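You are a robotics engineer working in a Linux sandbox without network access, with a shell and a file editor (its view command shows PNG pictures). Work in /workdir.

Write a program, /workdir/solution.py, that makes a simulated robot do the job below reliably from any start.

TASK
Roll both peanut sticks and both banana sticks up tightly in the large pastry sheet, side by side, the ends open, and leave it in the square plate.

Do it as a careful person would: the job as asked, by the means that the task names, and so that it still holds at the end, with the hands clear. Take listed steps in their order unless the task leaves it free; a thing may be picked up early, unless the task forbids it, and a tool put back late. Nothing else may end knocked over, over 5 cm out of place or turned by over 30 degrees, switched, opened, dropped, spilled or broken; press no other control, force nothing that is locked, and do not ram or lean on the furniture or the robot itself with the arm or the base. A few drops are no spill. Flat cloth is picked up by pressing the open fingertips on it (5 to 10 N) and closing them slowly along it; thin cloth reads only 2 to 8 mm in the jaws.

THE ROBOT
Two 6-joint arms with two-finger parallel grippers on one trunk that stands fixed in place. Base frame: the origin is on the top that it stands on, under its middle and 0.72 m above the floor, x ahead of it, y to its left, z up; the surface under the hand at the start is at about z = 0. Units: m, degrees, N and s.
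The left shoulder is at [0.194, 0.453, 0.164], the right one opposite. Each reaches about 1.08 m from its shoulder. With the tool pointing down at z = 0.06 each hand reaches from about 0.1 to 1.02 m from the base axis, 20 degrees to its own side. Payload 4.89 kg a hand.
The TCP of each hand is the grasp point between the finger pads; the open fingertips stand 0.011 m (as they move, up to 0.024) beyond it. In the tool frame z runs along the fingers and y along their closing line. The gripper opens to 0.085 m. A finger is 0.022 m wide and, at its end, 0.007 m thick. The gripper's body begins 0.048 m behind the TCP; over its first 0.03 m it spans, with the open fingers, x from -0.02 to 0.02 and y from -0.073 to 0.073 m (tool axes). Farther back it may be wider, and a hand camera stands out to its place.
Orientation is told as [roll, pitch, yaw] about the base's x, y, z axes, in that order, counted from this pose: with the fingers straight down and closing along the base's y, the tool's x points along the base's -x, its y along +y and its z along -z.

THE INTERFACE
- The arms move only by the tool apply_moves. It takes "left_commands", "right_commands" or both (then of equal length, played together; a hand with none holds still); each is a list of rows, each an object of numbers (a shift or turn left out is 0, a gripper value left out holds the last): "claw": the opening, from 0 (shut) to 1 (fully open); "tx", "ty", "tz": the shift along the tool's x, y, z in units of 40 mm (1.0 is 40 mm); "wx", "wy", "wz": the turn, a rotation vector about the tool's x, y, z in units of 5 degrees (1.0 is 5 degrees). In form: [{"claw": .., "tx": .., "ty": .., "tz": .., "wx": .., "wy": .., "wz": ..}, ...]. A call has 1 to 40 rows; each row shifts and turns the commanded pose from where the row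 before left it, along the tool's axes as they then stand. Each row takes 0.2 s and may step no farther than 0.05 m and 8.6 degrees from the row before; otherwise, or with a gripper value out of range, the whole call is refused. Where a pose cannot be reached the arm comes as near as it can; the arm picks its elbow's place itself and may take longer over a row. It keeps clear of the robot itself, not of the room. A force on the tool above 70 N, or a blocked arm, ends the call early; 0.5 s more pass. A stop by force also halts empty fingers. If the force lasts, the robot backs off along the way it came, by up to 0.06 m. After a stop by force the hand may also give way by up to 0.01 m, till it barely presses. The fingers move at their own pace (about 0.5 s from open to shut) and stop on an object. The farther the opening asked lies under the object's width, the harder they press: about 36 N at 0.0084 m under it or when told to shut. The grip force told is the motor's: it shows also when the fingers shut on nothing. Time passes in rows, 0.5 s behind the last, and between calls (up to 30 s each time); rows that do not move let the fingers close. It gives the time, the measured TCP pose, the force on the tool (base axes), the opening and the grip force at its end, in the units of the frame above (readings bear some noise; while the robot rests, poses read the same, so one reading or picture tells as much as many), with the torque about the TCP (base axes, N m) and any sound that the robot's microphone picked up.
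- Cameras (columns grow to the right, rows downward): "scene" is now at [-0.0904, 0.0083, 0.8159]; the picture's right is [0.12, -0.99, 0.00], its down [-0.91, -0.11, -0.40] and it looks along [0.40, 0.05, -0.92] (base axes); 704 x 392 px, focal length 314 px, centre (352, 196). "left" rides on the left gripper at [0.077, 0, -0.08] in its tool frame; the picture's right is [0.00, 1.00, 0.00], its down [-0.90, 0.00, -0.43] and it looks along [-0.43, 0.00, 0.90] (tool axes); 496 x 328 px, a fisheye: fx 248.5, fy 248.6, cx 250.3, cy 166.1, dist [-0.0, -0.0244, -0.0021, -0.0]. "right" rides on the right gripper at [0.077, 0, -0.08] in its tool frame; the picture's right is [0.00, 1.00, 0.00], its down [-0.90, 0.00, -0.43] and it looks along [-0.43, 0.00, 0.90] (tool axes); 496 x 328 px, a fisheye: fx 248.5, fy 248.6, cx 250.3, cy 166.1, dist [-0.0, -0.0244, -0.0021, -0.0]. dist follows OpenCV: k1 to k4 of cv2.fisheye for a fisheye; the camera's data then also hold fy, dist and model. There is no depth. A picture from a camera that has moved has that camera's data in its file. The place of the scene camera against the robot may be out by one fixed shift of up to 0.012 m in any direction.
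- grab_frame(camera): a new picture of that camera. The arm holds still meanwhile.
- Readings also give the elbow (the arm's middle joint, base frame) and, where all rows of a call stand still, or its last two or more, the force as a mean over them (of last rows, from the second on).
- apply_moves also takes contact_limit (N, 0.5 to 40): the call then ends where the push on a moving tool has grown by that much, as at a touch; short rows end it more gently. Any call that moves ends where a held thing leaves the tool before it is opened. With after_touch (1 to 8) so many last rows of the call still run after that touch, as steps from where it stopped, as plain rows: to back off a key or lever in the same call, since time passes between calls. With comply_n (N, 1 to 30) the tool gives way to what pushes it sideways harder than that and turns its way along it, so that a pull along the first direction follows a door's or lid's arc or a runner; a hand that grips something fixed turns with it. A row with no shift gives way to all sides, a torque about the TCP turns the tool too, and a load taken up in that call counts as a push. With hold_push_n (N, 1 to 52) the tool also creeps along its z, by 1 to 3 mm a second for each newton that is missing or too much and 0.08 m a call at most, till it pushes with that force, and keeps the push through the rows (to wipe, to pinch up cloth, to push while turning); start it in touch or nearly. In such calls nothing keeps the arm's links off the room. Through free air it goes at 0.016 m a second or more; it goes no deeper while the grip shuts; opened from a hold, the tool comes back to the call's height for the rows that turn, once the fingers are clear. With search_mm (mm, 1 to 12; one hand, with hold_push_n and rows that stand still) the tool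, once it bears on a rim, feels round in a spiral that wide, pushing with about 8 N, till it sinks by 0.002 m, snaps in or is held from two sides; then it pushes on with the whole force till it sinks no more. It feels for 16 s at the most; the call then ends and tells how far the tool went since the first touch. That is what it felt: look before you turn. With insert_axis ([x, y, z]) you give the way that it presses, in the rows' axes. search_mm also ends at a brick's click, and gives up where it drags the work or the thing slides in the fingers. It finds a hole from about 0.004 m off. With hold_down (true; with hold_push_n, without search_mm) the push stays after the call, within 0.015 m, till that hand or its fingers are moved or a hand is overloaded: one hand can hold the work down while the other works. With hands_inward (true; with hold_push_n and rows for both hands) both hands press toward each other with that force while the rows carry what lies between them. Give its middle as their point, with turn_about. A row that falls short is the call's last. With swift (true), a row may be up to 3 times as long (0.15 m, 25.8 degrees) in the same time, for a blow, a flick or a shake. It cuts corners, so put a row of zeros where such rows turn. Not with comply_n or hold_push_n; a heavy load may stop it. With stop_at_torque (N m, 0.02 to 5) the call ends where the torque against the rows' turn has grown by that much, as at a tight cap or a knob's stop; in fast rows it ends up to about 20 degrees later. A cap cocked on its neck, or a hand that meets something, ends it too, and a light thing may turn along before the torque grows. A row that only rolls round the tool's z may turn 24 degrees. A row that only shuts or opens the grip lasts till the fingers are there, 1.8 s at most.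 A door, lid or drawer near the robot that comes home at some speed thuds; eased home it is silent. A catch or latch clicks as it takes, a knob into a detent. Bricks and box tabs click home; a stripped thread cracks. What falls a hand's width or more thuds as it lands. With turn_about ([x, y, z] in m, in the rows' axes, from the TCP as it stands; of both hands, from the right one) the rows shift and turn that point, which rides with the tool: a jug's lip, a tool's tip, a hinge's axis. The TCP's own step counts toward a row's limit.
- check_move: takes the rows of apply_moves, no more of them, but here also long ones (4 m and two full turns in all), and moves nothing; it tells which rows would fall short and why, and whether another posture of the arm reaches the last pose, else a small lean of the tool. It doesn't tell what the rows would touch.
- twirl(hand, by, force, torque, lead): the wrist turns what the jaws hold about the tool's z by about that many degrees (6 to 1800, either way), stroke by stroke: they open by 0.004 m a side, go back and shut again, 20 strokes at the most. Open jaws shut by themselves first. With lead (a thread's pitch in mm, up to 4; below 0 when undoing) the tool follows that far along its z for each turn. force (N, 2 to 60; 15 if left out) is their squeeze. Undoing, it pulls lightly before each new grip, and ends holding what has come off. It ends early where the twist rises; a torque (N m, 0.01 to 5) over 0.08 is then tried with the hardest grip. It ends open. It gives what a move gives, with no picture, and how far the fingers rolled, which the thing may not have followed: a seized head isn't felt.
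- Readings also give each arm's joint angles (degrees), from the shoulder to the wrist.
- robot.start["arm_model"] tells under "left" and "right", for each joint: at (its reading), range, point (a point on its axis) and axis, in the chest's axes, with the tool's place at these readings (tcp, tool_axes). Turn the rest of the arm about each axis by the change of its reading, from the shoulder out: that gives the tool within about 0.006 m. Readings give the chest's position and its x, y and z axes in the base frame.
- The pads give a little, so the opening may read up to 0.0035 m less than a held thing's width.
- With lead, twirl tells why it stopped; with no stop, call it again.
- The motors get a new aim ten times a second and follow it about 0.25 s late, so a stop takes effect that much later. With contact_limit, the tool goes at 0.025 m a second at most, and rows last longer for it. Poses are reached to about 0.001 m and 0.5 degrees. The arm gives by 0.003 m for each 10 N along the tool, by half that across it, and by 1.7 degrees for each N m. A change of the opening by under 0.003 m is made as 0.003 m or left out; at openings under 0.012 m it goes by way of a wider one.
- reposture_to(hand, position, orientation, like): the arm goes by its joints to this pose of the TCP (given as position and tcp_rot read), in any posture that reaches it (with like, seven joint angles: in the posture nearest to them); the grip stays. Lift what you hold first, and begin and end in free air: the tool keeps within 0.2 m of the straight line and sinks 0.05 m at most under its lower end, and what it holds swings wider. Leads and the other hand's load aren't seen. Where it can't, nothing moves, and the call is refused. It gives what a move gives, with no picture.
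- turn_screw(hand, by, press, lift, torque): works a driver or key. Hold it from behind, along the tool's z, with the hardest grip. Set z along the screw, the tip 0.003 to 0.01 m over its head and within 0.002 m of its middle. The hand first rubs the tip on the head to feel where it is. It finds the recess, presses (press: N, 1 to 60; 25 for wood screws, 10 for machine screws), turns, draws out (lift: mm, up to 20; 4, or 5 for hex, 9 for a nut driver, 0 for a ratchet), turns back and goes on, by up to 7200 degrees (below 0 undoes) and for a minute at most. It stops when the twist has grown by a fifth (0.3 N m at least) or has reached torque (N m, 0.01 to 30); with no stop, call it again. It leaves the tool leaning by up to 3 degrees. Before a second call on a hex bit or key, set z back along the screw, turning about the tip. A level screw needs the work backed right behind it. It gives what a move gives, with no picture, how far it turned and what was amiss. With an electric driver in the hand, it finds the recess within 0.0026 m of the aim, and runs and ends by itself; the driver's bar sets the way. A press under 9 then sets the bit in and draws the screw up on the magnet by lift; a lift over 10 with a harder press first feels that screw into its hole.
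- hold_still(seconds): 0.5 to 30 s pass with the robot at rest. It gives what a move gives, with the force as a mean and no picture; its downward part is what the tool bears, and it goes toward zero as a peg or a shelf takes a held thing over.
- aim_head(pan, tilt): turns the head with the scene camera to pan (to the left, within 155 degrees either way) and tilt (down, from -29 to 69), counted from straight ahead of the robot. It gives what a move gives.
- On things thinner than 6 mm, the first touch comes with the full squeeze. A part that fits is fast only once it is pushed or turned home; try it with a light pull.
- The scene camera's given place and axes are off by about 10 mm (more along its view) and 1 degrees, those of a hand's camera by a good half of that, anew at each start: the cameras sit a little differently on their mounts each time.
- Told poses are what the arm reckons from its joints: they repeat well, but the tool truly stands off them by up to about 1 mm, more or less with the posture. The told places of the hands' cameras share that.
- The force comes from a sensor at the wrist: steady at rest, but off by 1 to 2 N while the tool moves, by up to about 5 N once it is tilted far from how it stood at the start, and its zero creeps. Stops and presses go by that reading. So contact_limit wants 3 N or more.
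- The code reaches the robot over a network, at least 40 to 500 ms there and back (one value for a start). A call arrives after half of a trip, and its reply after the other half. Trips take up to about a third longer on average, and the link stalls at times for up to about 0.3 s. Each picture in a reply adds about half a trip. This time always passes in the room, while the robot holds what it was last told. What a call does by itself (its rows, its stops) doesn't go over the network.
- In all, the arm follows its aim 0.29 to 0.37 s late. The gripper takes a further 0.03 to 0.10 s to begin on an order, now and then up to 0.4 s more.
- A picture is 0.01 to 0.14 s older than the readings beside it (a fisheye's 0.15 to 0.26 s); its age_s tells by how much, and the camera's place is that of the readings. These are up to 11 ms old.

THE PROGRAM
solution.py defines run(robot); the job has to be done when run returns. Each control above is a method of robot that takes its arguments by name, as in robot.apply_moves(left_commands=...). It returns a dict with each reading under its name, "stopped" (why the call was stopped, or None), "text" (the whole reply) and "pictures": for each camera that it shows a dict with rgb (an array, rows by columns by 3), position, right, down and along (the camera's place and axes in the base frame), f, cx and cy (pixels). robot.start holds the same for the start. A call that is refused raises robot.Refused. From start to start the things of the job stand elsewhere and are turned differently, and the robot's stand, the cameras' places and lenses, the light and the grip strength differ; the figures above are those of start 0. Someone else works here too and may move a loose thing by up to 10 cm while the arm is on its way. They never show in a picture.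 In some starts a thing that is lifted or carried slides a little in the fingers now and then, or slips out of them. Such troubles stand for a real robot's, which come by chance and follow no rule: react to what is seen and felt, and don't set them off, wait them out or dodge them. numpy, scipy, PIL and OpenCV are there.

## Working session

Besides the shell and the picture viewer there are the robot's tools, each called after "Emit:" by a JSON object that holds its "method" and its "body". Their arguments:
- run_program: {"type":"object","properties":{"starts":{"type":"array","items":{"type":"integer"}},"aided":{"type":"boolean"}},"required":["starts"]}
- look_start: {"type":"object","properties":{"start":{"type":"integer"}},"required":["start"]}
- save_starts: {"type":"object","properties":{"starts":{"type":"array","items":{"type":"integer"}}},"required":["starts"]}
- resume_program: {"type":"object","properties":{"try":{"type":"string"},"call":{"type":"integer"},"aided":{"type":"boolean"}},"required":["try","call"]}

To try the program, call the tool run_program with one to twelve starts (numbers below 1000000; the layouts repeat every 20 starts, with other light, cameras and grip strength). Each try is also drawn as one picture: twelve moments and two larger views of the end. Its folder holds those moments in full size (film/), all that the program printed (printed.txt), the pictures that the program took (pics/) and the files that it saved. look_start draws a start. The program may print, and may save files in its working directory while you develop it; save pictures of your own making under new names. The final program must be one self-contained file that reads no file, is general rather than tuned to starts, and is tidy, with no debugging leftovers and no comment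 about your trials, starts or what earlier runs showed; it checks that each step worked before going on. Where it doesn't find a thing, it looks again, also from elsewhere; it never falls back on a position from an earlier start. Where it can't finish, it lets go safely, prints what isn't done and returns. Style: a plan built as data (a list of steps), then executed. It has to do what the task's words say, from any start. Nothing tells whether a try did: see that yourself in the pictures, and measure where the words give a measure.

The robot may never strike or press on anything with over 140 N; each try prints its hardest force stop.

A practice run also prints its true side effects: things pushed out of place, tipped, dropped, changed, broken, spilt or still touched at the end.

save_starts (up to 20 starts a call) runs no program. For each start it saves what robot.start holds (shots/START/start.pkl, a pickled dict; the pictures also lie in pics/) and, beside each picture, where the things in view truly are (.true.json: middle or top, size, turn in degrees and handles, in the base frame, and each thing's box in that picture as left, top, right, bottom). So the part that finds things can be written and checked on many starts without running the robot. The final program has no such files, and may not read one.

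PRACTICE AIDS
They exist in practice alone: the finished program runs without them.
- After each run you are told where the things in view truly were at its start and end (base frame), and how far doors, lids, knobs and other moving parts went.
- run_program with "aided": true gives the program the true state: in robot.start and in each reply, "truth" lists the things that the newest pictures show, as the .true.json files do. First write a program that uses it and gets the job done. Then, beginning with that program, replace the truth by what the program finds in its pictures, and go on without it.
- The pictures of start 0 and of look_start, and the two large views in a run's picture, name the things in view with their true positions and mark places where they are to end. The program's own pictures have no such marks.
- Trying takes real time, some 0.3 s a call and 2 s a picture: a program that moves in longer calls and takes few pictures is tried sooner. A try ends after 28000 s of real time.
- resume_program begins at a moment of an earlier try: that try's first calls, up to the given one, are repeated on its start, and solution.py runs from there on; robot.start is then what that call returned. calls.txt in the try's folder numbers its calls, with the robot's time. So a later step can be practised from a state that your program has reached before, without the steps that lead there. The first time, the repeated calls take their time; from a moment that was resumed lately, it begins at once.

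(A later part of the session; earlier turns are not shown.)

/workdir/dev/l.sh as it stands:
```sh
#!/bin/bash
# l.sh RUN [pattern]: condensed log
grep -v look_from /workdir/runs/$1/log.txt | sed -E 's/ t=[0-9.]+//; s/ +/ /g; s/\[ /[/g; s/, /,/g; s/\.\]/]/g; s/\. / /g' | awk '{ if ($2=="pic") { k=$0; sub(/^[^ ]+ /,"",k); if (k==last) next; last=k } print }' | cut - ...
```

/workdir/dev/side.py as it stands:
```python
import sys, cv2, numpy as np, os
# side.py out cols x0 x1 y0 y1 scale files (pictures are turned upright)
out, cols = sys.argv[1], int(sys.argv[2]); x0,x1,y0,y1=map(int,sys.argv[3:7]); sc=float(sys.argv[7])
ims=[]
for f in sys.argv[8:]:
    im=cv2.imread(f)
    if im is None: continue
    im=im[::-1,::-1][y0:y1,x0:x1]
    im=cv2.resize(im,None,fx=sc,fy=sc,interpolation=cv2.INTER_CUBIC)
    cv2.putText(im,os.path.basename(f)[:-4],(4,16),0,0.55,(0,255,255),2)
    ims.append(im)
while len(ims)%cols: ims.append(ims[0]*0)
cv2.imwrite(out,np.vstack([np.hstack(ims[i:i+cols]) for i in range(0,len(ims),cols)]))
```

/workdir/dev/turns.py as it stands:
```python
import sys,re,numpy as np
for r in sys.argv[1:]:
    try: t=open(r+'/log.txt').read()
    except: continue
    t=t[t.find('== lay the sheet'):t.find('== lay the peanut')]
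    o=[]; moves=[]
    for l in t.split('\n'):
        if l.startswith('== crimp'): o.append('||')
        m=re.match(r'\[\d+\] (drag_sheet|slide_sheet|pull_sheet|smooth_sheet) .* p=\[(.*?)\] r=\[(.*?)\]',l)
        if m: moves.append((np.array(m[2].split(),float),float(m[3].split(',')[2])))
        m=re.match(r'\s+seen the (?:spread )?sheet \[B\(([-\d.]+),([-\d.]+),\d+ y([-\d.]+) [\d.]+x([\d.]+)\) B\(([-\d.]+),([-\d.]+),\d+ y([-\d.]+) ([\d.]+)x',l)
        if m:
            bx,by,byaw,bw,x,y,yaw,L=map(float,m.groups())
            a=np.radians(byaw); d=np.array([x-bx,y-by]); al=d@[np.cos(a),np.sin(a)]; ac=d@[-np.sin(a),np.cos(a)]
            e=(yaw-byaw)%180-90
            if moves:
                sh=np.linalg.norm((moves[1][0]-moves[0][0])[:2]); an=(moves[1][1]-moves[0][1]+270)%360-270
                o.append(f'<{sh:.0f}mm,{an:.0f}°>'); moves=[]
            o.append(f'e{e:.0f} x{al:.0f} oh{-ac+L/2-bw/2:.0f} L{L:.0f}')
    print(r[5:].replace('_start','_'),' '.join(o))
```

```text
truly, at the start (base frame, m): plate top [0.48, -0.151, 0.004], turned 90.0 degrees; large pastry sheet middle [0.25, 0.043, 0.008], its own corners [[0.167, 0.125, 0.008], [0.14, 0.003, 0.008], [0.334, -0.039, 0.008], [0.36, 0.083, 0.008]], 100% lying open; peanut stick middle [0.24, 0.333, 0.012], turned 4.0 degrees; peanut stick middle [0.242, 0.292, 0.012], turned 4.0 degrees; banana stick middle [0.245, 0.251, 0.012], turned 4.0 degrees; banana stick middle [0.248, 0.21, 0.012], turned 4.0 degrees; wide bowl middle [0.462, 0.073, 0.041], turned 90.0 degrees; pastry wrapper middle [0.483, 0.06, 0.011], its own corners [[0.51, 0.041, 0.022], [0.496, 0.085, 0.009], [0.455, 0.077, 0.008], [0.466, 0.039, 0.01]], 100% lying open; pastry wrapper middle [0.462, 0.064, 0.01], its own corners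 [[0.491, 0.054, 0.012], [0.475, 0.09, 0.008], [0.436, 0.077, 0.006], [0.453, 0.034, 0.01]], 100% lying open; pastry wrapper middle [0.469, 0.066, 0.01], its own corners [[0.505, 0.062, 0.014], [0.477, 0.097, 0.006], [0.435, 0.071, 0.006], [0.457, 0.034, 0.01]], 100% lying open; pastry wrapper middle [0.466, 0.053, 0.009], its own corners [[0.494, 0.036, 0.015], [0.487, 0.075, 0.008], [0.439, 0.069, 0.005], [0.443, 0.031, 0.01]], 100% lying open; pastry wrapper middle [0.48, 0.066, 0.009], its own corners [[0.514, 0.048, 0.023], [0.493, 0.091, 0.008], [0.448, 0.084, 0.006], [0.462, 0.042, 0.008]], 100% lying open; pastry wrapper middle [0.462, 0.068, 0.009], its own corners [[0.487, 0.051, 0.011], [0.484, 0.094, 0.006], [0.439, 0.082, 0.006], [0.437, 0.043, 0.006]], 100% lying open; pastry wrapper middle [0.475, 0.049, 0.008], its own corners [[0.499, 0.033, 0.019], [0.501, 0.071, 0.006], [0.445, 0.065, 0.005], [0.454, 0.028, 0.01]], 100% lying open; pastry wrapper middle [0.484, 0.073, 0.008], its own corners [[0.517, 0.057, 0.022], [0.499, 0.096, 0.011], [0.452, 0.088, 0.006], [0.464, 0.049, 0.008]], 100% lying open; pastry wrapper middle [0.464, 0.044, 0.006], its own corners [[0.485, 0.035, 0.007], [0.466, 0.072, 0.004], [0.442, 0.052, 0.004], [0.461, 0.019, 0.019]], 100% lying open
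truly, at the end (base frame, m): plate top [0.479, -0.151, 0.004], turned 90.0 degrees; large pastry sheet middle [0.475, -0.15, 0.023], its own corners [[0.446, -0.093, 0.022], [0.525, -0.179, 0.018], [0.523, -0.191, 0.037], [0.442, -0.098, 0.034]], 24% lying open; peanut stick middle [0.476, -0.147, 0.013], turned -47.0 degrees; peanut stick middle [0.463, -0.157, 0.013], turned -47.0 degrees; banana stick middle [0.477, -0.148, 0.029], turned -47.0 degrees; banana stick middle [0.463, -0.157, 0.029], turned -47.0 degrees; square plate middle [0.48, -0.151, 0.018], turned 90.0 degrees; peanut roll middle [0.514, -0.115, 0.009], turned 123.0 degrees; peanut roll middle [0.521, -0.104, 0.009], turned 123.0 degrees; peanut roll middle [0.53, -0.097, 0.009], turned 123.0 degrees; peanut roll middle [0.538, -0.091, 0.011], turned 126.0 degrees; wide bowl middle [0.462, 0.073, 0.041], turned 90.0 degrees; pastry wrapper middle [0.484, 0.073, 0.008], its own corners [[0.517, 0.057, 0.022], [0.499, 0.096, 0.011], [0.452, 0.088, 0.006], [0.464, 0.049, 0.008]], 100% lying open; pastry wrapper middle [0.481, 0.077, 0.007], its own corners [[0.516, 0.066, 0.02], [0.495, 0.106, 0.012], [0.445, 0.085, 0.005], [0.463, 0.05, 0.008]], 100% lying open; pastry wrapper middle [0.498, 0.088, 0.01], its own corners [[0.517, 0.068, 0.02], [0.508, 0.111, 0.027], [0.481, 0.107, 0.004], [0.481, 0.062, 0.004]], 93% lying open; rolling board middle [0.25, 0.043, 0.004], turned -102.0 degrees
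Could not wind the inner flap round the sticks: the jaws did not get the sheet.
Could not wind the inner flap round the sticks: the jaws did not get the sheet.
The roll lies in the plate.

start 913: the program ran to its end; ended at 277 s after 148 calls; force stops 0; side effects: none; picture: runs/078_start913/film.png
truly, at the start (base frame, m): plate top [0.43, -0.251, 0.004], turned 90.0 degrees; large pastry sheet middle [0.221, -0.03, 0.008], its own corners [[0.122, 0.032, 0.008], [0.122, -0.092, 0.008], [0.32, -0.092, 0.008], [0.32, 0.032, 0.008]], 100% lying open; peanut stick middle [0.193, 0.244, 0.012], turned 0.0 degrees; peanut stick middle [0.193, 0.203, 0.012], turned 0.0 degrees; banana stick middle [0.193, 0.162, 0.012], turned 0.0 degrees; banana stick middle [0.193, 0.121, 0.012], turned 0.0 degrees; wide bowl middle [0.412, -0.027, 0.041], turned 90.0 degrees; pastry wrapper middle [0.448, -0.012, 0.01], its own corners [[0.467, -0.032, 0.02], [0.458, 0.011, 0.027], [0.431, 0.007, 0.004], [0.431, -0.038, 0.004]], 93% lying open; pastry wrapper middle [0.433, -0.04, 0.011], its own corners [[0.46, -0.059, 0.022], [0.446, -0.015, 0.009], [0.405, -0.023, 0.008], [0.416, -0.061, 0.01]], 100% lying open; pastry wrapper middle [0.43, -0.034, 0.009], its own corners [[0.464, -0.052, 0.023], [0.443, -0.009, 0.008], [0.398, -0.016, 0.006], [0.412, -0.058, 0.008]], 100% lying open; pastry wrapper middle [0.434, -0.027, 0.008], its own corners [[0.467, -0.043, 0.022], [0.449, -0.004, 0.011], [0.402, -0.012, 0.006], [0.414, -0.051, 0.008]], 100% lying open; pastry wrapper middle [0.419, -0.034, 0.01], its own corners [[0.455, -0.038, 0.014], [0.427, -0.003, 0.006], [0.385, -0.029, 0.006], [0.407, -0.066, 0.01]], 100% lying open; pastry wrapper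 middle [0.412, -0.036, 0.01], its own corners [[0.441, -0.046, 0.012], [0.425, -0.01, 0.008], [0.386, -0.023, 0.006], [0.403, -0.066, 0.01]], 100% lying open; pastry wrapper middle [0.431, -0.023, 0.007], its own corners [[0.466, -0.034, 0.02], [0.445, 0.006, 0.012], [0.395, -0.015, 0.005], [0.413, -0.05, 0.008]], 100% lying open; pastry wrapper middle [0.425, -0.051, 0.008], its own corners [[0.449, -0.067, 0.019], [0.451, -0.029, 0.006], [0.395, -0.035, 0.005], [0.404, -0.072, 0.01]], 100% lying open; pastry wrapper middle [0.416, -0.047, 0.009], its own corners [[0.444, -0.064, 0.015], [0.437, -0.025, 0.008], [0.389, -0.031, 0.005], [0.393, -0.069, 0.01]], 100% lying open
truly, at the end (base frame, m): plate top [0.43, -0.251, 0.004], turned 90.0 degrees; large pastry sheet middle [0.424, -0.257, 0.026], its own corners [[0.452, -0.314, 0.026], [0.368, -0.23, 0.026], [0.398, -0.197, 0.024], [0.485, -0.285, 0.026]], 25% lying open; peanut stick middle [0.431, -0.251, 0.013], turned -44.0 degrees; peanut stick middle [0.418, -0.262, 0.013], turned -44.0 degrees; square plate middle [0.43, -0.251, 0.018], turned 90.0 degrees; peanut roll middle [0.464, -0.215, 0.009], turned 123.0 degrees; peanut roll middle [0.471, -0.204, 0.009], turned 123.0 degrees; peanut roll middle [0.48, -0.197, 0.009], turned 123.0 degrees; peanut roll middle [0.488, -0.191, 0.011], turned 126.0 degrees; wide bowl middle [0.412, -0.027, 0.041], turned 90.0 degrees; pastry wrapper middle [0.412, -0.036, 0.01], its own corners [[0.441, -0.046, 0.012], [0.425, -0.01, 0.008], [0.386, -0.023, 0.006], [0.403, -0.066, 0.01]], 100% lying open; pastry wrapper middle [0.419, -0.034, 0.01], its own corners [[0.455, -0.038, 0.014], [0.427, -0.003, 0.006], [0.385, -0.029, 0.006], [0.407, -0.066, 0.01]],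 100% lying open; pastry wrapper middle [0.43, -0.034, 0.009], its own corners [[0.464, -0.052, 0.023], [0.443, -0.009, 0.008], [0.398, -0.016, 0.006], [0.412, -0.058, 0.008]], 100% lying open; pastry wrapper middle [0.434, -0.027, 0.008], its own corners [[0.467, -0.043, 0.022], [0.449, -0.004, 0.011], [0.402, -0.012, 0.006], [0.414, -0.051, 0.008]], 100% lying open; pastry wrapper middle [0.431, -0.023, 0.007], its own corners [[0.466, -0.034, 0.02], [0.445, 0.006, 0.012], [0.395, -0.015, 0.005], [0.413, -0.05, 0.008]], 100% lying open; pastry wrapper middle [0.448, -0.012, 0.01], its own corners [[0.467, -0.032, 0.02], [0.458, 0.011, 0.027], [0.431, 0.007, 0.004], [0.431, -0.038, 0.004]], 93% lying open
The roll lies in the plate.

start 915: the program ran to its end; ended at 235 s after 152 calls; force stops 0; side effects: none; picture: runs/078_start915/film.png
truly, at the start (base frame, m): plate top [0.48, -0.201, 0.004], turned 90.0 degrees; large pastry sheet middle [0.235, -0.013, 0.008], its own corners [[0.158, 0.075, 0.008], [0.122, -0.045, 0.008], [0.312, -0.102, 0.008], [0.348, 0.018, 0.008]], 100% lying open; peanut stick middle [0.243, 0.294, 0.012], turned 0.0 degrees; peanut stick middle [0.243, 0.253, 0.012], turned 0.0 degrees; banana stick middle [0.243, 0.212, 0.012], turned 0.0 degrees; banana stick middle [0.243, 0.171, 0.012], turned 0.0 degrees; wide bowl middle [0.462, 0.023, 0.041], turned 90.0 degrees; pastry wrapper middle [0.483, 0.01, 0.011], its own corners [[0.51, -0.009, 0.022], [0.496, 0.035, 0.009], [0.455, 0.027, 0.008], [0.466, -0.011, 0.01]], 100% lying open; pastry wrapper middle [0.462, 0.014, 0.01], its own corners [[0.491, 0.004, 0.012], [0.475, 0.04, 0.008], [0.436, 0.027, 0.006], [0.453, -0.016, 0.01]], 100% lying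 open; pastry wrapper middle [0.469, 0.016, 0.01], its own corners [[0.505, 0.012, 0.014], [0.477, 0.047, 0.006], [0.435, 0.021, 0.006], [0.457, -0.016, 0.01]], 100% lying open; pastry wrapper middle [0.48, 0.016, 0.009], its own corners [[0.514, -0.002, 0.023], [0.493, 0.041, 0.008], [0.448, 0.034, 0.006], [0.462, -0.008, 0.008]], 100% lying open; pastry wrapper middle [0.466, 0.003, 0.009], its own corners [[0.494, -0.014, 0.015], [0.487, 0.025, 0.008], [0.439, 0.019, 0.005], [0.443, -0.019, 0.01]], 100% lying open; pastry wrapper middle [0.462, 0.018, 0.009], its own corners [[0.487, 0.001, 0.011], [0.484, 0.044, 0.006], [0.439, 0.032, 0.006], [0.437, -0.007, 0.006]], 100% lying open; pastry wrapper middle [0.484, 0.023, 0.008], its own corners [[0.517, 0.007, 0.022], [0.499, 0.046, 0.011], [0.452, 0.038, 0.006], [0.464, -0.001, 0.008]], 100% lying open; pastry wrapper middle [0.498, 0.038, 0.01], its own corners [[0.517, 0.018, 0.02], [0.508, 0.061, 0.027], [0.481, 0.057, 0.004], [0.481, 0.012, 0.004]], 93% lying open; pastry wrapper middle [0.475, -0.001, 0.008], its own corners [[0.499, -0.017, 0.019], [0.501, 0.021, 0.006], [0.445, 0.015, 0.005], [0.454, -0.022, 0.01]], 100% lying open
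truly, at the end (base frame, m): plate top [0.479, -0.201, 0.004], turned 90.0 degrees; large pastry sheet middle [0.475, -0.202, 0.025], its own corners [[0.499, -0.26, 0.032], [0.419, -0.172, 0.034], [0.448, -0.144, 0.018], [0.533, -0.234, 0.022]], 24% lying open; peanut stick middle [0.48, -0.199, 0.013], turned -46.0 degrees; peanut stick middle [0.468, -0.211, 0.013], turned -46.0 degrees; square plate middle [0.479, -0.201, 0.018], turned 90.0 degrees; peanut roll middle [0.514, -0.165, 0.009], turned 123.0 degrees; peanut roll middle [0.521, -0.154, 0.009], turned 123.0 degrees; peanut roll middle [0.53, -0.147, 0.009], turned 123.0 degrees; peanut roll middle [0.538, -0.141, 0.011], turned 126.0 degrees; wide bowl middle [0.462, 0.023, 0.041], turned 90.0 degrees; pastry wrapper middle [0.462, 0.014, 0.01], its own corners [[0.491, 0.004, 0.012], [0.475, 0.04, 0.008], [0.436, 0.027, 0.006], [0.453, -0.016, 0.01]], 100% lying open; pastry wrapper middle [0.469, 0.016, 0.01], its own corners [[0.505, 0.012, 0.014], [0.477, 0.047, 0.006], [0.435, 0.021, 0.006], [0.457, -0.016, 0.01]], 100% lying open; pastry wrapper middle [0.483, 0.01, 0.011], its own corners [[0.51, -0.009, 0.022], [0.496, 0.035, 0.009], [0.455, 0.027, 0.008], [0.466, -0.011, 0.01]], 100% lying open; pastry wrapper middle [0.48, 0.016, 0.009], its own corners [[0.514, -0.002, 0.023], [0.493, 0.041, 0.008], [0.448, 0.034, 0.006], [0.462, -0.008, 0.008]], 100% lying open; pastry wrapper middle [0.484, 0.023, 0.008], its own corners [[0.517, 0.007, 0.022], [0.499, 0.046, 0.011], [0.452, 0.038, 0.006], [0.464, -0.001, 0.008]], 100% lying open; pastry wrapper middle [0.481, 0.027, 0.007], its own corners [[0.516, 0.016, 0.02], [0.495, 0.056, 0.012], [0.445, 0.035, 0.005], [0.463, 0.0, 0.008]], 100% lying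 open
The roll lies in the plate.

start 916: the program ran to its end; ended at 245 s after 159 calls; force stops 0; side effects: none; picture: runs/078_start916/film.png
truly, at the start (base frame, m): plate top [0.48, -0.201, 0.004], turned 90.0 degrees; large pastry sheet middle [0.256, 0.012, 0.008], its own corners [[0.163, 0.084, 0.008], [0.151, -0.041, 0.008], [0.348, -0.06, 0.008], [0.36, 0.064, 0.008]], 100% lying open; peanut stick middle [0.243, 0.294, 0.012], turned 0.0 degrees; peanut stick middle [0.243, 0.253, 0.012], turned 0.0 degrees; banana stick middle [0.243, 0.212, 0.012], turned 0.0 degrees; banana stick middle [0.243, 0.171, 0.012], turned 0.0 degrees; wide bowl middle [0.462, 0.023, 0.041], turned 90.0 degrees; pastry wrapper middle [0.462, 0.014, 0.01], its own corners [[0.491, 0.004, 0.012], [0.475, 0.04, 0.008], [0.436, 0.027, 0.006], [0.453, -0.016, 0.01]], 100% lying open; pastry wrapper middle [0.469, 0.016, 0.01], its own corners [[0.505, 0.012, 0.014], [0.477, 0.047, 0.006], [0.435, 0.021, 0.006], [0.457, -0.016, 0.01]], 100% lying open; pastry wrapper middle [0.466, 0.003, 0.009], its own corners [[0.494, -0.014, 0.015], [0.487, 0.025, 0.008], [0.439, 0.019, 0.005], [0.443, -0.019, 0.01]], 100% lying open; pastry wrapper middle [0.483, 0.01, 0.011], its own corners [[0.51, -0.009, 0.022], [0.496, 0.035, 0.009], [0.455, 0.027, 0.008], [0.466, -0.011, 0.01]], 100% lying open; peanut middle [0.465, 0.144, 0.022], turned -5.0 degrees; pastry wrapper middle [0.48, 0.016, 0.009], its own corners [[0.514, -0.002, 0.023], [0.493, 0.041, 0.008], [0.448, 0.034, 0.006], [0.462, -0.008, 0.008]], 100% lying open; pastry wrapper middle [0.464, -0.006, 0.006], its own corners [[0.485, -0.015, 0.007], [0.466, 0.022, 0.004], [0.442, 0.002, 0.004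], [0.461, -0.031, 0.019]], 100% lying open; pastry wrapper middle [0.475, -0.001, 0.008], its own corners [[0.499, -0.017, 0.019], [0.501, 0.021, 0.006], [0.445, 0.015, 0.005], [0.454, -0.022, 0.01]], 100% lying open; pastry wrapper middle [0.481, 0.027, 0.007], its own corners [[0.516, 0.016, 0.02], [0.495, 0.056, 0.012], [0.445, 0.035, 0.005], [0.463, 0.0, 0.008]], 100% lying open
truly, at the end (base frame, m): plate top [0.479, -0.201, 0.004], turned 90.0 degrees; large pastry sheet middle [0.476, -0.201, 0.023], its own corners [[0.508, -0.256, 0.036], [0.423, -0.171, 0.037], [0.449, -0.14, 0.02], [0.533, -0.232, 0.021]], 26% lying open; peanut stick middle [0.478, -0.198, 0.013], turned -46.0 degrees; peanut stick middle [0.466, -0.21, 0.013], turned -46.0 degrees; square plate middle [0.48, -0.201, 0.018], turned 90.0 degrees; peanut roll middle [0.514, -0.165, 0.009], turned 123.0 degrees; peanut roll middle [0.521, -0.154, 0.009], turned 123.0 degrees; peanut roll middle [0.53, -0.147, 0.009], turned 123.0 degrees; peanut roll middle [0.538, -0.141, 0.011], turned 126.0 degrees; wide bowl middle [0.462, 0.023, 0.041], turned 90.0 degrees; pastry wrapper middle [0.462, 0.014, 0.01], its own corners [[0.491, 0.004, 0.012], [0.475, 0.04, 0.008], [0.436, 0.027, 0.006], [0.453, -0.016, 0.01]], 100% lying open; pastry wrapper middle [0.469, 0.016, 0.01], its own corners [[0.505, 0.012, 0.014], [0.477, 0.047, 0.006], [0.435, 0.021, 0.006], [0.457, -0.016, 0.01]], 100% lying open; pastry wrapper middle [0.483, 0.01, 0.011], its own corners [[0.51, -0.009, 0.022], [0.496, 0.035, 0.009], [0.455, 0.027, 0.008], [0.466, -0.011, 0.01]], 100% lying open; pastry wrapper middle [0.48, 0.016, 0.009], its own corners [[0.514, -0.002, 0.023], [0.493, 0.041, 0.008], [0.448, 0.034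, 0.006], [0.462, -0.008, 0.008]], 100% lying open; pastry wrapper middle [0.484, 0.023, 0.008], its own corners [[0.517, 0.007, 0.022], [0.499, 0.046, 0.011], [0.452, 0.038, 0.006], [0.464, -0.001, 0.008]], 100% lying open; pastry wrapper middle [0.481, 0.027, 0.007], its own corners [[0.516, 0.016, 0.02], [0.495, 0.056, 0.012], [0.445, 0.035, 0.005], [0.463, 0.0, 0.008]], 100% lying open
The roll lies in the plate.

start 917: the program ran to its end; ended at 220 s after 154 calls; force stops 0; side effects: none; picture: runs/078_start917/film.png
truly, at the start (base frame, m): plate top [0.48, -0.201, 0.004], turned 90.0 degrees; large pastry sheet middle [0.249, 0.003, 0.008], its own corners [[0.152, 0.07, 0.008], [0.147, -0.055, 0.008], [0.345, -0.063, 0.008], [0.35, 0.062, 0.008]], 100% lying open; peanut stick middle [0.243, 0.294, 0.012], turned 0.0 degrees; peanut stick middle [0.243, 0.253, 0.012], turned 0.0 degrees; banana stick middle [0.243, 0.212, 0.012], turned 0.0 degrees; banana stick middle [0.243, 0.171, 0.012], turned 0.0 degrees; wide bowl middle [0.462, 0.023, 0.041], turned 90.0 degrees; pastry wrapper middle [0.483, 0.01, 0.011], its own corners [[0.51, -0.009, 0.022], [0.496, 0.035, 0.009], [0.455, 0.027, 0.008], [0.466, -0.011, 0.01]], 100% lying open; pastry wrapper middle [0.462, 0.014, 0.01], its own corners [[0.491, 0.004, 0.012], [0.475, 0.04, 0.008], [0.436, 0.027, 0.006], [0.453, -0.016, 0.01]], 100% lying open; pastry wrapper middle [0.469, 0.016, 0.01], its own corners [[0.505, 0.012, 0.014], [0.477, 0.047, 0.006], [0.435, 0.021, 0.006], [0.457, -0.016, 0.01]], 100% lying open; pastry wrapper middle [0.48, 0.016, 0.009], its own corners [[0.514, -0.002, 0.023], [0.493, 0.041, 0.008], [0.448, 0.034, 0.006], [0.462, -0.008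, 0.008]], 100% lying open; pastry wrapper middle [0.466, 0.003, 0.009], its own corners [[0.494, -0.014, 0.015], [0.487, 0.025, 0.008], [0.439, 0.019, 0.005], [0.443, -0.019, 0.01]], 100% lying open; pastry wrapper middle [0.462, 0.018, 0.009], its own corners [[0.487, 0.001, 0.011], [0.484, 0.044, 0.006], [0.439, 0.032, 0.006], [0.437, -0.007, 0.006]], 100% lying open; pastry wrapper middle [0.484, 0.023, 0.008], its own corners [[0.517, 0.007, 0.022], [0.499, 0.046, 0.011], [0.452, 0.038, 0.006], [0.464, -0.001, 0.008]], 100% lying open; pastry wrapper middle [0.475, -0.001, 0.008], its own corners [[0.499, -0.017, 0.019], [0.501, 0.021, 0.006], [0.445, 0.015, 0.005], [0.454, -0.022, 0.01]], 100% lying open; pastry wrapper middle [0.498, 0.038, 0.01], its own corners [[0.517, 0.018, 0.02], [0.508, 0.061, 0.027], [0.481, 0.057, 0.004], [0.481, 0.012, 0.004]], 93% lying open
truly, at the end (base frame, m): plate top [0.479, -0.201, 0.004], turned 90.0 degrees; large pastry sheet middle [0.477, -0.2, 0.023], its own corners [[0.51, -0.254, 0.037], [0.424, -0.168, 0.037], [0.448, -0.141, 0.019], [0.535, -0.23, 0.021]], 25% lying open; peanut stick middle [0.478, -0.196, 0.013], turned -46.0 degrees; peanut stick middle [0.467, -0.208, 0.013], turned -46.0 degrees; square plate middle [0.48, -0.201, 0.018], turned 90.0 degrees; peanut roll middle [0.514, -0.165, 0.009], turned 123.0 degrees; peanut roll middle [0.521, -0.154, 0.009], turned 123.0 degrees; peanut roll middle [0.53, -0.147, 0.009], turned 123.0 degrees; peanut roll middle [0.538, -0.141, 0.011], turned 126.0 degrees; wide bowl middle [0.462, 0.023, 0.041], turned 90.0 degrees; pastry wrapper middle [0.462, 0.014, 0.01], its own corners [[0.491, 0.004, 0.012], [0.475, 0.04, 0.008], [0.436, 0.027, 0.006], [0.453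, -0.016, 0.01]], 100% lying open; pastry wrapper middle [0.469, 0.016, 0.01], its own corners [[0.505, 0.012, 0.014], [0.477, 0.047, 0.006], [0.435, 0.021, 0.006], [0.457, -0.016, 0.01]], 100% lying open; pastry wrapper middle [0.483, 0.01, 0.011], its own corners [[0.51, -0.009, 0.022], [0.496, 0.035, 0.009], [0.455, 0.027, 0.008], [0.466, -0.011, 0.01]], 100% lying open; pastry wrapper middle [0.48, 0.016, 0.009], its own corners [[0.514, -0.002, 0.023], [0.493, 0.041, 0.008], [0.448, 0.034, 0.006], [0.462, -0.008, 0.008]], 100% lying open; pastry wrapper middle [0.484, 0.023, 0.008], its own corners [[0.517, 0.007, 0.022], [0.499, 0.046, 0.011], [0.452, 0.038, 0.006], [0.464, -0.001, 0.008]], 100% lying open; pastry wrapper middle [0.481, 0.027, 0.007], its own corners [[0.516, 0.016, 0.02], [0.495, 0.056, 0.012], [0.445, 0.035, 0.005], [0.463, 0.0, 0.008]], 100% lying open
The roll lies in the plate.

start 918: the program ran to its end; ended at 210 s after 147 calls; force stops 0; side effects: none; picture: runs/078_start918/film.png
truly, at the start (base frame, m): plate top [0.488, -0.205, 0.004], turned 89.0 degrees; large pastry sheet middle [0.235, -0.007, 0.008], its own corners [[0.143, 0.065, 0.008], [0.13, -0.059, 0.008], [0.327, -0.079, 0.008], [0.34, 0.045, 0.008]], 100% lying open; peanut stick middle [0.243, 0.294, 0.012], turned 0.0 degrees; peanut stick middle [0.243, 0.253, 0.012], turned 0.0 degrees; banana stick middle [0.243, 0.212, 0.012], turned 0.0 degrees; banana stick middle [0.243, 0.171, 0.012], turned 0.0 degrees; wide bowl middle [0.462, 0.023, 0.041], turned 90.0 degrees; pastry wrapper middle [0.462, 0.014, 0.01], its own corners [[0.491, 0.004, 0.012], [0.475, 0.04, 0.008], [0.436, 0.027, 0.006], [0.453, -0.016, 0.01]], 100%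 lying open; pastry wrapper middle [0.469, 0.016, 0.01], its own corners [[0.505, 0.012, 0.014], [0.477, 0.047, 0.006], [0.435, 0.021, 0.006], [0.457, -0.016, 0.01]], 100% lying open; pastry wrapper middle [0.483, 0.01, 0.011], its own corners [[0.51, -0.009, 0.022], [0.496, 0.035, 0.009], [0.455, 0.027, 0.008], [0.466, -0.011, 0.01]], 100% lying open; pastry wrapper middle [0.498, 0.038, 0.01], its own corners [[0.517, 0.018, 0.02], [0.508, 0.061, 0.027], [0.481, 0.057, 0.004], [0.481, 0.012, 0.004]], 93% lying open; pastry wrapper middle [0.48, 0.016, 0.009], its own corners [[0.514, -0.002, 0.023], [0.493, 0.041, 0.008], [0.448, 0.034, 0.006], [0.462, -0.008, 0.008]], 100% lying open; pastry wrapper middle [0.462, 0.018, 0.009], its own corners [[0.487, 0.001, 0.011], [0.484, 0.044, 0.006], [0.439, 0.032, 0.006], [0.437, -0.007, 0.006]], 100% lying open; pastry wrapper middle [0.484, 0.023, 0.008], its own corners [[0.517, 0.007, 0.022], [0.499, 0.046, 0.011], [0.452, 0.038, 0.006], [0.464, -0.001, 0.008]], 100% lying open; pastry wrapper middle [0.466, 0.003, 0.009], its own corners [[0.494, -0.014, 0.015], [0.487, 0.025, 0.008], [0.439, 0.019, 0.005], [0.443, -0.019, 0.01]], 100% lying open; pastry wrapper middle [0.481, 0.027, 0.007], its own corners [[0.516, 0.016, 0.02], [0.495, 0.056, 0.012], [0.445, 0.035, 0.005], [0.463, 0.0, 0.008]], 100% lying open
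truly, at the end (base frame, m): plate top [0.488, -0.205, 0.004], turned 89.0 degrees; large pastry sheet middle [0.483, -0.207, 0.027], its own corners [[0.52, -0.252, 0.044], [0.446, -0.164, 0.043], [0.459, -0.148, 0.02], [0.542, -0.238, 0.024]], 24% lying open; peanut stick middle [0.489, -0.202, 0.013], turned -47.0 degrees; peanut stick middle [0.476, -0.213, 0.013], turned -47.0 degrees; banana stick middle [0.477, -0.214, 0.029], turned -47.0 degrees; square plate middle [0.488, -0.205, 0.018], turned 89.0 degrees; peanut roll middle [0.523, -0.169, 0.009], turned 122.0 degrees; peanut roll middle [0.53, -0.159, 0.009], turned 122.0 degrees; peanut roll middle [0.54, -0.152, 0.009], turned 122.0 degrees; peanut roll middle [0.548, -0.146, 0.011], turned 126.0 degrees; wide bowl middle [0.462, 0.023, 0.041], turned 90.0 degrees; pastry wrapper middle [0.462, 0.014, 0.01], its own corners [[0.491, 0.004, 0.012], [0.475, 0.04, 0.008], [0.436, 0.027, 0.006], [0.453, -0.016, 0.01]], 100% lying open; pastry wrapper middle [0.483, 0.01, 0.011], its own corners [[0.51, -0.009, 0.022], [0.496, 0.035, 0.009], [0.455, 0.027, 0.008], [0.466, -0.011, 0.01]], 100% lying open; pastry wrapper middle [0.469, 0.016, 0.01], its own corners [[0.505, 0.012, 0.014], [0.477, 0.047, 0.006], [0.435, 0.021, 0.006], [0.457, -0.016, 0.01]], 100% lying open; pastry wrapper middle [0.48, 0.016, 0.009], its own corners [[0.514, -0.002, 0.023], [0.493, 0.041, 0.008], [0.448, 0.034, 0.006], [0.462, -0.008, 0.008]], 100% lying open; pastry wrapper middle [0.484, 0.023, 0.008], its own corners [[0.517, 0.007, 0.022], [0.499, 0.046, 0.011], [0.452, 0.038, 0.006], [0.464, -0.001, 0.008]], 100% lying open
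The roll lies in the plate.

start 919: the program ran to its end; ended at 237 s after 148 calls; force stops 0; side effects: none; picture: runs/078_start919/film.png
truly, at the start (base frame, m): plate top [0.48, -0.201, 0.004], turned 90.0 degrees; large pastry sheet middle [0.251, -0.006, 0.008], its own corners [[0.149, 0.051, 0.008], [0.156, -0.074, 0.008], [0.353, -0.064, 0.008], [0.347, 0.061, 0.008]], 100% lying open; peanut stick middle [0.243, 0.294, 0.012], turned 0.0 degrees; peanut stick middle [0.243, 0.253, 0.012], turned 0.0 degrees; banana stick middle [0.243, 0.212, 0.012], turned 0.0 degrees; banana stick middle [0.243, 0.171, 0.012], turned 0.0 degrees; wide bowl middle [0.462, 0.023, 0.041], turned 90.0 degrees; pastry wrapper middle [0.483, 0.01, 0.011], its own corners [[0.51, -0.009, 0.022], [0.496, 0.035, 0.009], [0.455, 0.027, 0.008], [0.466, -0.011, 0.01]], 100% lying open; peanut roll middle [0.619, 0.031, 0.009], turned 106.0 degrees; pastry wrapper middle [0.498, 0.038, 0.01], its own corners [[0.517, 0.018, 0.02], [0.508, 0.061, 0.027], [0.481, 0.057, 0.004], [0.481, 0.012, 0.004]], 93% lying open; pastry wrapper middle [0.48, 0.016, 0.009], its own corners [[0.514, -0.002, 0.023], [0.493, 0.041, 0.008], [0.448, 0.034, 0.006], [0.462, -0.008, 0.008]], 100% lying open; pastry wrapper middle [0.475, -0.001, 0.008], its own corners [[0.499, -0.017, 0.019], [0.501, 0.021, 0.006], [0.445, 0.015, 0.005], [0.454, -0.022, 0.01]], 100% lying open; pastry wrapper middle [0.484, 0.023, 0.008], its own corners [[0.517, 0.007, 0.022], [0.499, 0.046, 0.011], [0.452, 0.038, 0.006], [0.464, -0.001, 0.008]], 100% lying open; pastry wrapper middle [0.469, 0.016, 0.01], its own corners [[0.505, 0.012, 0.014], [0.477, 0.047, 0.006], [0.435, 0.021, 0.006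], [0.457, -0.016, 0.01]], 100% lying open; pastry wrapper middle [0.466, 0.003, 0.009], its own corners [[0.494, -0.014, 0.015], [0.487, 0.025, 0.008], [0.439, 0.019, 0.005], [0.443, -0.019, 0.01]], 100% lying open; peanut roll middle [0.538, -0.141, 0.011], turned 126.0 degrees
truly, at the end (base frame, m): plate top [0.479, -0.201, 0.004], turned 90.0 degrees; large pastry sheet middle [0.478, -0.199, 0.023], its own corners [[0.51, -0.253, 0.037], [0.426, -0.166, 0.037], [0.45, -0.14, 0.019], [0.535, -0.23, 0.02]], 25% lying open; peanut stick middle [0.479, -0.196, 0.013], turned -46.0 degrees; peanut stick middle [0.466, -0.207, 0.013], turned -46.0 degrees; banana stick middle [0.479, -0.196, 0.029], turned -47.0 degrees; banana stick middle [0.466, -0.206, 0.029], turned -46.0 degrees; square plate middle [0.48, -0.201, 0.018], turned 90.0 degrees; peanut roll middle [0.514, -0.165, 0.009], turned 123.0 degrees; peanut roll middle [0.521, -0.154, 0.009], turned 123.0 degrees; peanut roll middle [0.53, -0.147, 0.009], turned 123.0 degrees; peanut roll middle [0.538, -0.141, 0.011], turned 126.0 degrees; wide bowl middle [0.462, 0.023, 0.041], turned 90.0 degrees; pastry wrapper middle [0.469, 0.016, 0.01], its own corners [[0.505, 0.012, 0.014], [0.477, 0.047, 0.006], [0.435, 0.021, 0.006], [0.457, -0.016, 0.01]], 100% lying open; pastry wrapper middle [0.483, 0.01, 0.011], its own corners [[0.51, -0.009, 0.022], [0.496, 0.035, 0.009], [0.455, 0.027, 0.008], [0.466, -0.011, 0.01]], 100% lying open; pastry wrapper middle [0.48, 0.016, 0.009], its own corners [[0.514, -0.002, 0.023], [0.493, 0.041, 0.008], [0.448, 0.034, 0.006], [0.462, -0.008, 0.008]], 100% lying open; pastry wrapper middle [0.484, 0.023, 0.008], its own corners [[0.517, 0.007, 0.022], [0.499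, 0.046, 0.011], [0.452, 0.038, 0.006], [0.464, -0.001, 0.008]], 100% lying open
The roll lies in the plate.
```

```bash
cd /workdir; python3 dev/turns.py runs/078_* | cut -c1-330; dev/l.sh runs/078_start901 170 | sed -n '/== crimp/,$p' | cut -c1-200
```

```text
078_900 e90 x2 oh1 L201 <1mm,-264°> e-2 x-1 oh14 L197 || e-2 x-1 oh9 L192 e-2 x-1 oh8 L191 <1mm,-184°> e6 x-2 oh2 L195 <10mm,-7°> e2 x1 oh5 L191 <9mm,0°> e2 x1 oh6 L192 <7mm,0°> e2 x1 oh8 L194 <5mm,0°> e2 x1 oh10 L194
078_901 e-90 x2 oh0 L202 <1mm,-264°> e-6 x-3 oh14 L198 || e-6 x-2 oh6 L191 e-5 x-2 oh6 L191 <1mm,-180°> e17 x-5 oh1 L189 <11mm,-21°> e-1 x-1 oh10 L189
078_904 e-90 x2 oh1 L202 <0mm,-264°> e2 x1 oh14 L198 || e3 x0 oh4 L188 e2 x0 oh4 L188 <1mm,-188°> e6 x-3 oh5 L191 <7mm,-7°> e3 x-1 oh7 L188 <8mm,0°> e3 x-1 oh9 L190 <5mm,0°> e2 x-0 oh12 L190
078_908 e90 x2 oh1 L202 <1mm,-264°> e1 x0 oh13 L196 || e1 x1 oh2 L185 e1 x1 oh2 L186 <1mm,-187°> e20 x-5 oh-3 L186 <15mm,-24°> e3 x-0 oh1 L174 <7mm,0°> e4 x-1 oh1 L186 <14mm,0°> e4 x-1 oh4 L189 <10mm,0°> e4 x-0 oh6 L190 <8mm,0°> e4 x-0 oh9 L190
078_909 e90 x2 oh-0 L200 <1mm,-264°> e-8 x-6 oh10 L196 <5mm,10°> e-1 x-1 oh12 L197 || e-1 x-0 oh2 L187 e-1 x-0 oh2 L186 <0mm,-185°> e-1 x1 oh1 L190 <14mm,-0°> e0 x0 oh3 L187 <11mm,0°> e0 x0 oh7 L187 <8mm,0°> e1 x-0 oh9 L186
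078_910 e90 x2 oh0 L199 <0mm,-264°> e3 x0 oh12 L182 || e3 x0 oh6 L172 e3 x0 oh6 L177 <7mm,0°> e3 x1 oh6 L173 <9mm,0°> e3 x1 oh3 L177 <11mm,0°> e3 x-0 oh7 L179 <6mm,0°> e4 x0 oh13 L179
078_913 e-90 x2 oh-0 L199 <1mm,-264°> e3 x1 oh14 L198 || e4 x0 oh3 L190 e4 x0 oh3 L190 <0mm,-190°> e-2 x-0 oh4 L190 <9mm,-0°> e-2 x-0 oh11 L188
078_915 e-90 x2 oh0 L200 <0mm,-264°> e0 x-1 oh13 L197 || e1 x-1 oh7 L190 e1 x-1 oh6 L190 <1mm,-188°> e7 x-3 oh1 L191 <10mm,-9°> e-0 x-1 oh8 L191 <4mm,0°> e-0 x-1 oh12 L190
078_916 e90 x2 oh-0 L200 <1mm,-264°> e-10 x-5 oh13 L196 <6mm,12°> e0 x-0 oh12 L196 || e1 x-0 oh5 L190 e1 x-0 oh5 L190 <0mm,-187°> e-1 x3 oh1 L191 <12mm,0°> e-0 x3 oh5 L190 <9mm,-0°> e-1 x4 oh12 L189
078_917 e90 x3 oh1 L200 <0mm,-264°> e3 x1 oh14 L197 || e3 x1 oh5 L188 e3 x1 oh4 L187 <0mm,-189°> e-1 x1 oh3 L190 <10mm,-0°> e-1 x0 oh8 L189 <6mm,0°> e-1 x0 oh12 L188
078_918 e-90 x2 oh-0 L200 <1mm,-264°> e3 x3 oh14 L197 || e3 x4 oh7 L185 e3 x4 oh7 L185 <0mm,-189°> e0 x1 oh-0 L186 <14mm,0°> e0 x2 oh12 L185
078_919 e90 x2 oh0 L199 <1mm,-264°> e3 x0 oh15 L196 || e3 x0 oh10 L191 e3 x0 oh10 L192 <0mm,-189°> e-0 x2 oh3 L193 <11mm,0°> e-1 x3 oh11 L192grep: /workdir/runs/runs/078_start901/log.txt: No such file or directory
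```

```bash
cd /workdir; cat dev/l.sh; ls runs/078_start901 | tr '\n' ' '; python3 dev/side.py /tmp/e.png 4 130 370 60 260 1.6 runs/078_*/v*endview.png
```

```text
#!/bin/bash
# l.sh RUN [pattern]: condensed log
grep -v look_from /workdir/runs/$1/log.txt | sed -E 's/ t=[0-9.]+//; s/ +/ /g; s/\[ /[/g; s/, /,/g; s/\.\]/]/g; s/\. / /g' | awk '{ if ($2=="pic") { k=$0; sub(/^[^ ]+ /,"",k); if (k==last) next; last=k } print }' | cut -c1-${2:-200}
calls.txt film film.png log.txt pics printed.txt solution.py state000.pkl state003.pkl state018.pkl state021.pkl state030.pkl state037.pkl state052.pkl state067.pkl state082.pkl state087.pkl v006_survey.pkl v006_survey.png v009_survey.pkl v009_survey.png v012_survey.pkl v012_survey.png v015_survey.pkl v015_survey.png v018_survey.pkl v018_survey.png v021_find_filling.pkl v021_find_filling.png v024_lay_sheet.pkl v024_lay_sheet.png v030_lay_sheet.pkl v030_lay_sheet.png v037_crimp_lip.pkl v037_crimp_lip.png v040_lay_sheet.pkl v040_lay_sheet.png v046_lay_sheet.pkl v046_lay_sheet.png v052_lay_sheet.pkl v052_lay_sheet.png v055_lay_pair.pkl v055_lay_pair.png v067_lay_pair.pkl v067_lay_pair.png v070_lay_pair.pkl v070_lay_pair.png v082_lay_pair.pkl v082_lay_pair.png v090_wind_inner_flap.pkl v090_wind_inner_flap.png v095_wind_inner_flap.pkl v095_wind_inner_flap.png v098_wind_inner_flap.pkl v098_wind_inner_flap.png v103_wind_inner_flap.pkl v103_wind_inner_flap.png v106_wind_inner_flap.pkl v106_wind_inner_flap.png v115_wind_inner_flap.pkl v115_wind_inner_flap.png v119_wind_inner_flap.pkl v119_wind_inner_flap.png v122_wind_inner_flap.pkl v122_wind_inner_flap.png v129_wind_inner_flap.pkl v129_wind_inner_flap.png v132_wind_inner_flap.pkl v132_wind_inner_flap.png v139_wind_inner_flap.pkl v139_wind_inner_flap.png 
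```

View /tmp/e.png

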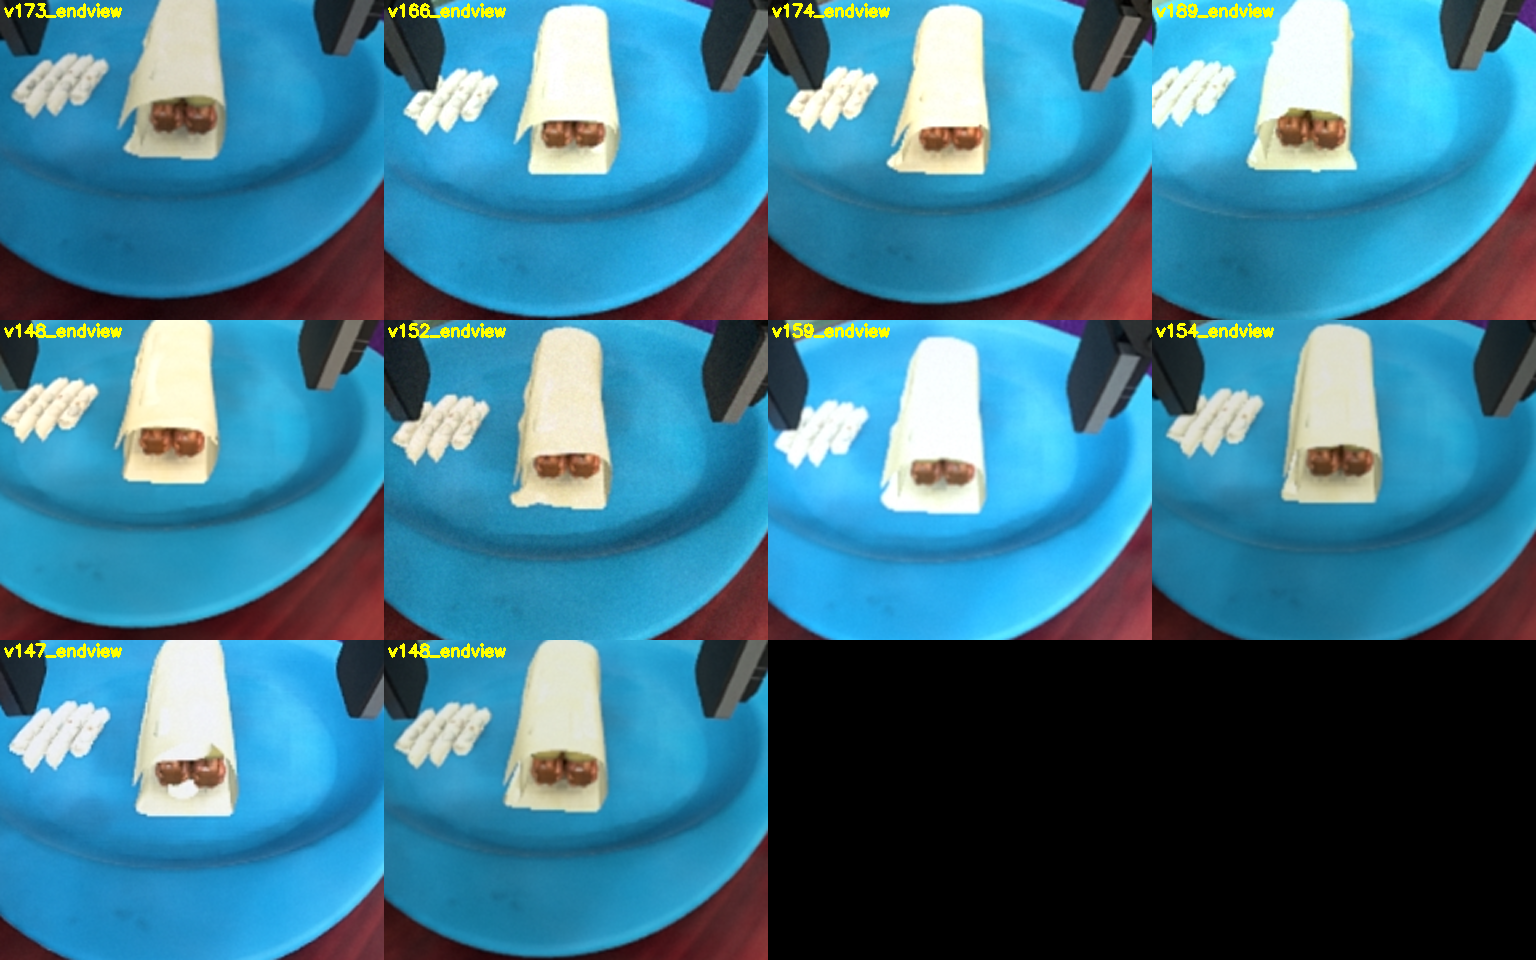

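```bash
cd /workdir; dev/l.sh 078_start901 190 | sed -n '/== crimp/,$p' | grep -v 'shift_sticks\|descend\|squeeze\|try_lift' | head -90
```

```text
== crimp a lip into the hanging end call 30
[31] scoop l7 p=[255.7 -65.9 34.1] r=[20.1,0.2,-4.4] F=[-0.6,0.6,-1.0] w=22.3 g=0.0 
[32] scoop l14 p=[257.2 -66.1 36.2] r=[35.0,-0.2,-4.4] F=[-0.6,1.5,-1.7] w=0.5 g=24.5 
[33] crimp_lip l11 p=[258.9 -49.7 33.5] r=[-0.1,0.1,-4.5] F=[0.3,0.3,1.5] w=0.0 g=24.6 
[34] crimp_lip l7 p=[257.3 -48.5 83.4] r=[-0.1,0.0,-4.5] F=[0.5,1.1,-0.9] w=26.0 g=0.1 
 seen the sheet [B(266.6,50.6,8 y1.4 204.9x200.6) B(264.6,39.4,8 y265.8 190.9x123.8) True]
== turn the sheet round call 37
 seen the sheet [B(266.5,50.4,8 y1.4 204.9x200.6) B(264.5,39.1,8 y266.0 191.0x123.5) True]
[41] drag_sheet l7 p=[265.1 43.3 29.8] r=[0.2,0.2,-4.1] F=[0.3,1.2,4.1] w=50.4 g=0.5 
[42] drag_sheet l24 p=[265.9 42.9 29.8] r=[0.0,-0.1,175.4] F=[0.6,-0.2,5.1] w=50.8 g=0.5 
[43] drag_sheet l3 p=[265.3 43 68.2] r=[0.0,-0.2,174.9] F=[1.2,0.5,-1.0] w=50.4 g=0.1 
 seen the sheet [B(266.5,50.5,8 y1.5 204.9x200.6) B(261.9,43.7,8 y108.9 189.4x123.5) True]
[47] drag_sheet l7 p=[260.1 47.9 29.9] r=[0.1,-0.3,18.6] F=[-0.7,1.6,5.0] w=50.8 g=1.0 
[48] drag_sheet l6 p=[265.9 38.7 29.8] r=[0.2,0.2,-2.1] F=[-1.0,3.7,3.7] w=50.4 g=0.3 
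[49] drag_sheet l3 p=[267.3 36.9 68.5] r=[-0.3,-0.4,-2.2] F=[0.2,0.8,0.1] w=49.9 g=0.1 
 seen the sheet [B(266.5,50.5,8 y1.5 204.9x200.6) B(266.0,35.0,8 y90.3 189.0x123.7) True]
== lay the peanut sticks on the sheet call 52
 seen a peanut stick [B(243.5,342.8,4 y0.3 90.4x12.7) B(243.3,301.9,4 y0.3 90.8x12.8)]
 seen a peanut stick [B(266.0,52.3,9 y0.8 91.9x15.7) B(266.0,36.5,9 y0.6 91.9x15.8)]
== lay the banana sticks on them call 67
 seen a banana stick [B(243.2,261.0,4 y0.1 91.8x14.8) B(243.2,220.0,4 y-0.1 91.8x14.7)]
 seen a banana stick [B(265.4,52.6,25 y0.2 92.9x17.2) B(265.4,35.7,25 y-0.0 92.9x16.4)]
== press the sticks together call 82
[83] press_pile l2 p=[265.9 46.3 71.3] r=[-0.1,0.1,0.4] F=[1.1,0.6,0.5] w=45.3 g=0.0 
[85] press_pile l2 p=[266.5 44.9 35.2] r=[0.2,-0.1,0.5] F=[0.3,0.6,-0.4] w=36.1 g=0.0 
[86] press_pile l3 p=[265.5 45.5 35.2] r=[-0.2,0.1,0.5] F=[0.8,0.7,0.2] w=32.4 g=3.4 
[87] press_pile l7 p=[265.2 45.5 83.1] r=[-0.3,0.0,0.5] F=[0.9,0.9,-0.6] w=39.1 g=0.0 
== wind the inner flap round the sticks call 87
 seen the sheet's end 82.97
[91] pinch_lip l11 p=[265.9 124.1 35.5] r=[-0.2,0.1,0.4] F=[0.9,0.3,-0.1] w=0.0 g=20.1 
!! Could not wind the inner flap round the sticks: the jaws did not get the sheet.
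[92] let_go l7 p=[265.6 124.2 110.3] r=[-0.2,0.1,0.4] F=[0.5,0.2,-0.1] w=8.0 g=0.1 
 seen the pastry [90.92 77.92 True False]
 seen the sheet's end 83.93
[99] pinch_lip l11 p=[266.2 124.1 33.8] r=[-0.1,0.1,0.0] F=[0.6,1.3,-0.1] w=0.0 g=24.3 
!! Could not wind the inner flap round the sticks: the jaws did not get the sheet.
[100] let_go l8 p=[265.8 124.1 110.8] r=[-0.2,0.1,0.0] F=[0.7,0.8,-0.4] w=8.5 g=0.1 
 seen the pastry [90.99 76.89 True False]
 seen the sheet's end 81.03
[107] pluck l6 p=[266.5 112.1 31.9] r=[-3.9,-0.4,0.5] F=[0.7,0.8,0.2] w=40.5 g=0.0 
[108] pluck l4 p=[266.1 99.9 31.9] r=[-3.8,-0.4,0.5] F=[1.2,1.5,0.3] w=40.7 g=0.1 
[109] pluck l8 p=[266 106.6 33.5] r=[0.0,0.3,0.0] F=[0.8,0.1,-0.5] w=2.3 g=16.8 
[111] wind l15 p=[266.8 29.1 61.9] r=[59.7,0.1,0.2] F=[-0.5,1.3,-3.0] w=2.3 g=17.1 
[112] wind l12 p=[266.1 40.2 99.6] r=[-0.3,0.2,0.1] F=[0.1,1.0,-0.5] w=13.6 g=0.1 
 seen the pastry [88.91 68.10 True False]
!! Could not wind the inner flap round the sticks: the inner flap does not lie over the sticks.
[116] let_go l4 p=[278.4 46.3 148.2] r=[-0.4,0.3,0.1] F=[0.2,0.4,-0.7] w=85.1 g=0.0 
 seen the pastry [89.00 68.10 True False]
 seen the sheet's end 65.01
[123] pluck l6 p=[265.8 96.9 32.3] r=[-3.8,-0.1,0.0] F=[1.2,0.8,0.5] w=40.5 g=0.1 
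[124] pluck l4 p=[265.9 85.2 31.8] r=[-3.7,-0.1,0.0] F=[1.2,3.6,2.5] w=40.5 g=0.4 
[125] pluck l8 p=[265.6 89.9 33.8] r=[-0.4,0.1,0.5] F=[1.0,0.6,0.0] w=2.3 g=21.8 
!! Could not wind the inner flap round the sticks: NaN is not a number from -37.5 to 37.5.
[126] let_go l8 p=[265.4 90.2 110.2] r=[0.0,-0.2,0.5] F=[0.2,0.5,0.5] w=10.3 g=0.1 
 seen the pastry [77.08 63.92 True False]
 seen the sheet's end 50.03
[133] clasp_roll l4 p=[265.8 61 61 ] r=[-0.2,0.0,0.5] F=[0.6,1.1,1.1] w=79.1 g=0.1 
[135] clasp_roll l11 p=[266.1 44.4 34.6] r=[-0.2,-0.1,0.5] F=[1.0,1.8,-0.2] w=38.9 g=0.1 
[136] release_roll l6 p=[265.8 48.1 79.7] r=[0.0,0.3,0.5] F=[0.3,0.7,0.0] w=60.5 g=0.0 
 seen the pastry [77.08 46.02 True False]
!! Could not wind the inner flap round the sticks: the inner flap does not lie over the sticks.
[140] let_go l4 p=[277.8 45.6 148.2] r=[-0.1,0.0,0.5] F=[0.5,0.6,-0.7] w=85.1 g=0.0 
!! Not done: wind the inner flap round the sticks; wind the outer flap round them; close the roll on both sides; tighten the roll; find room in the plate; put the roll in the plate; leave th
```

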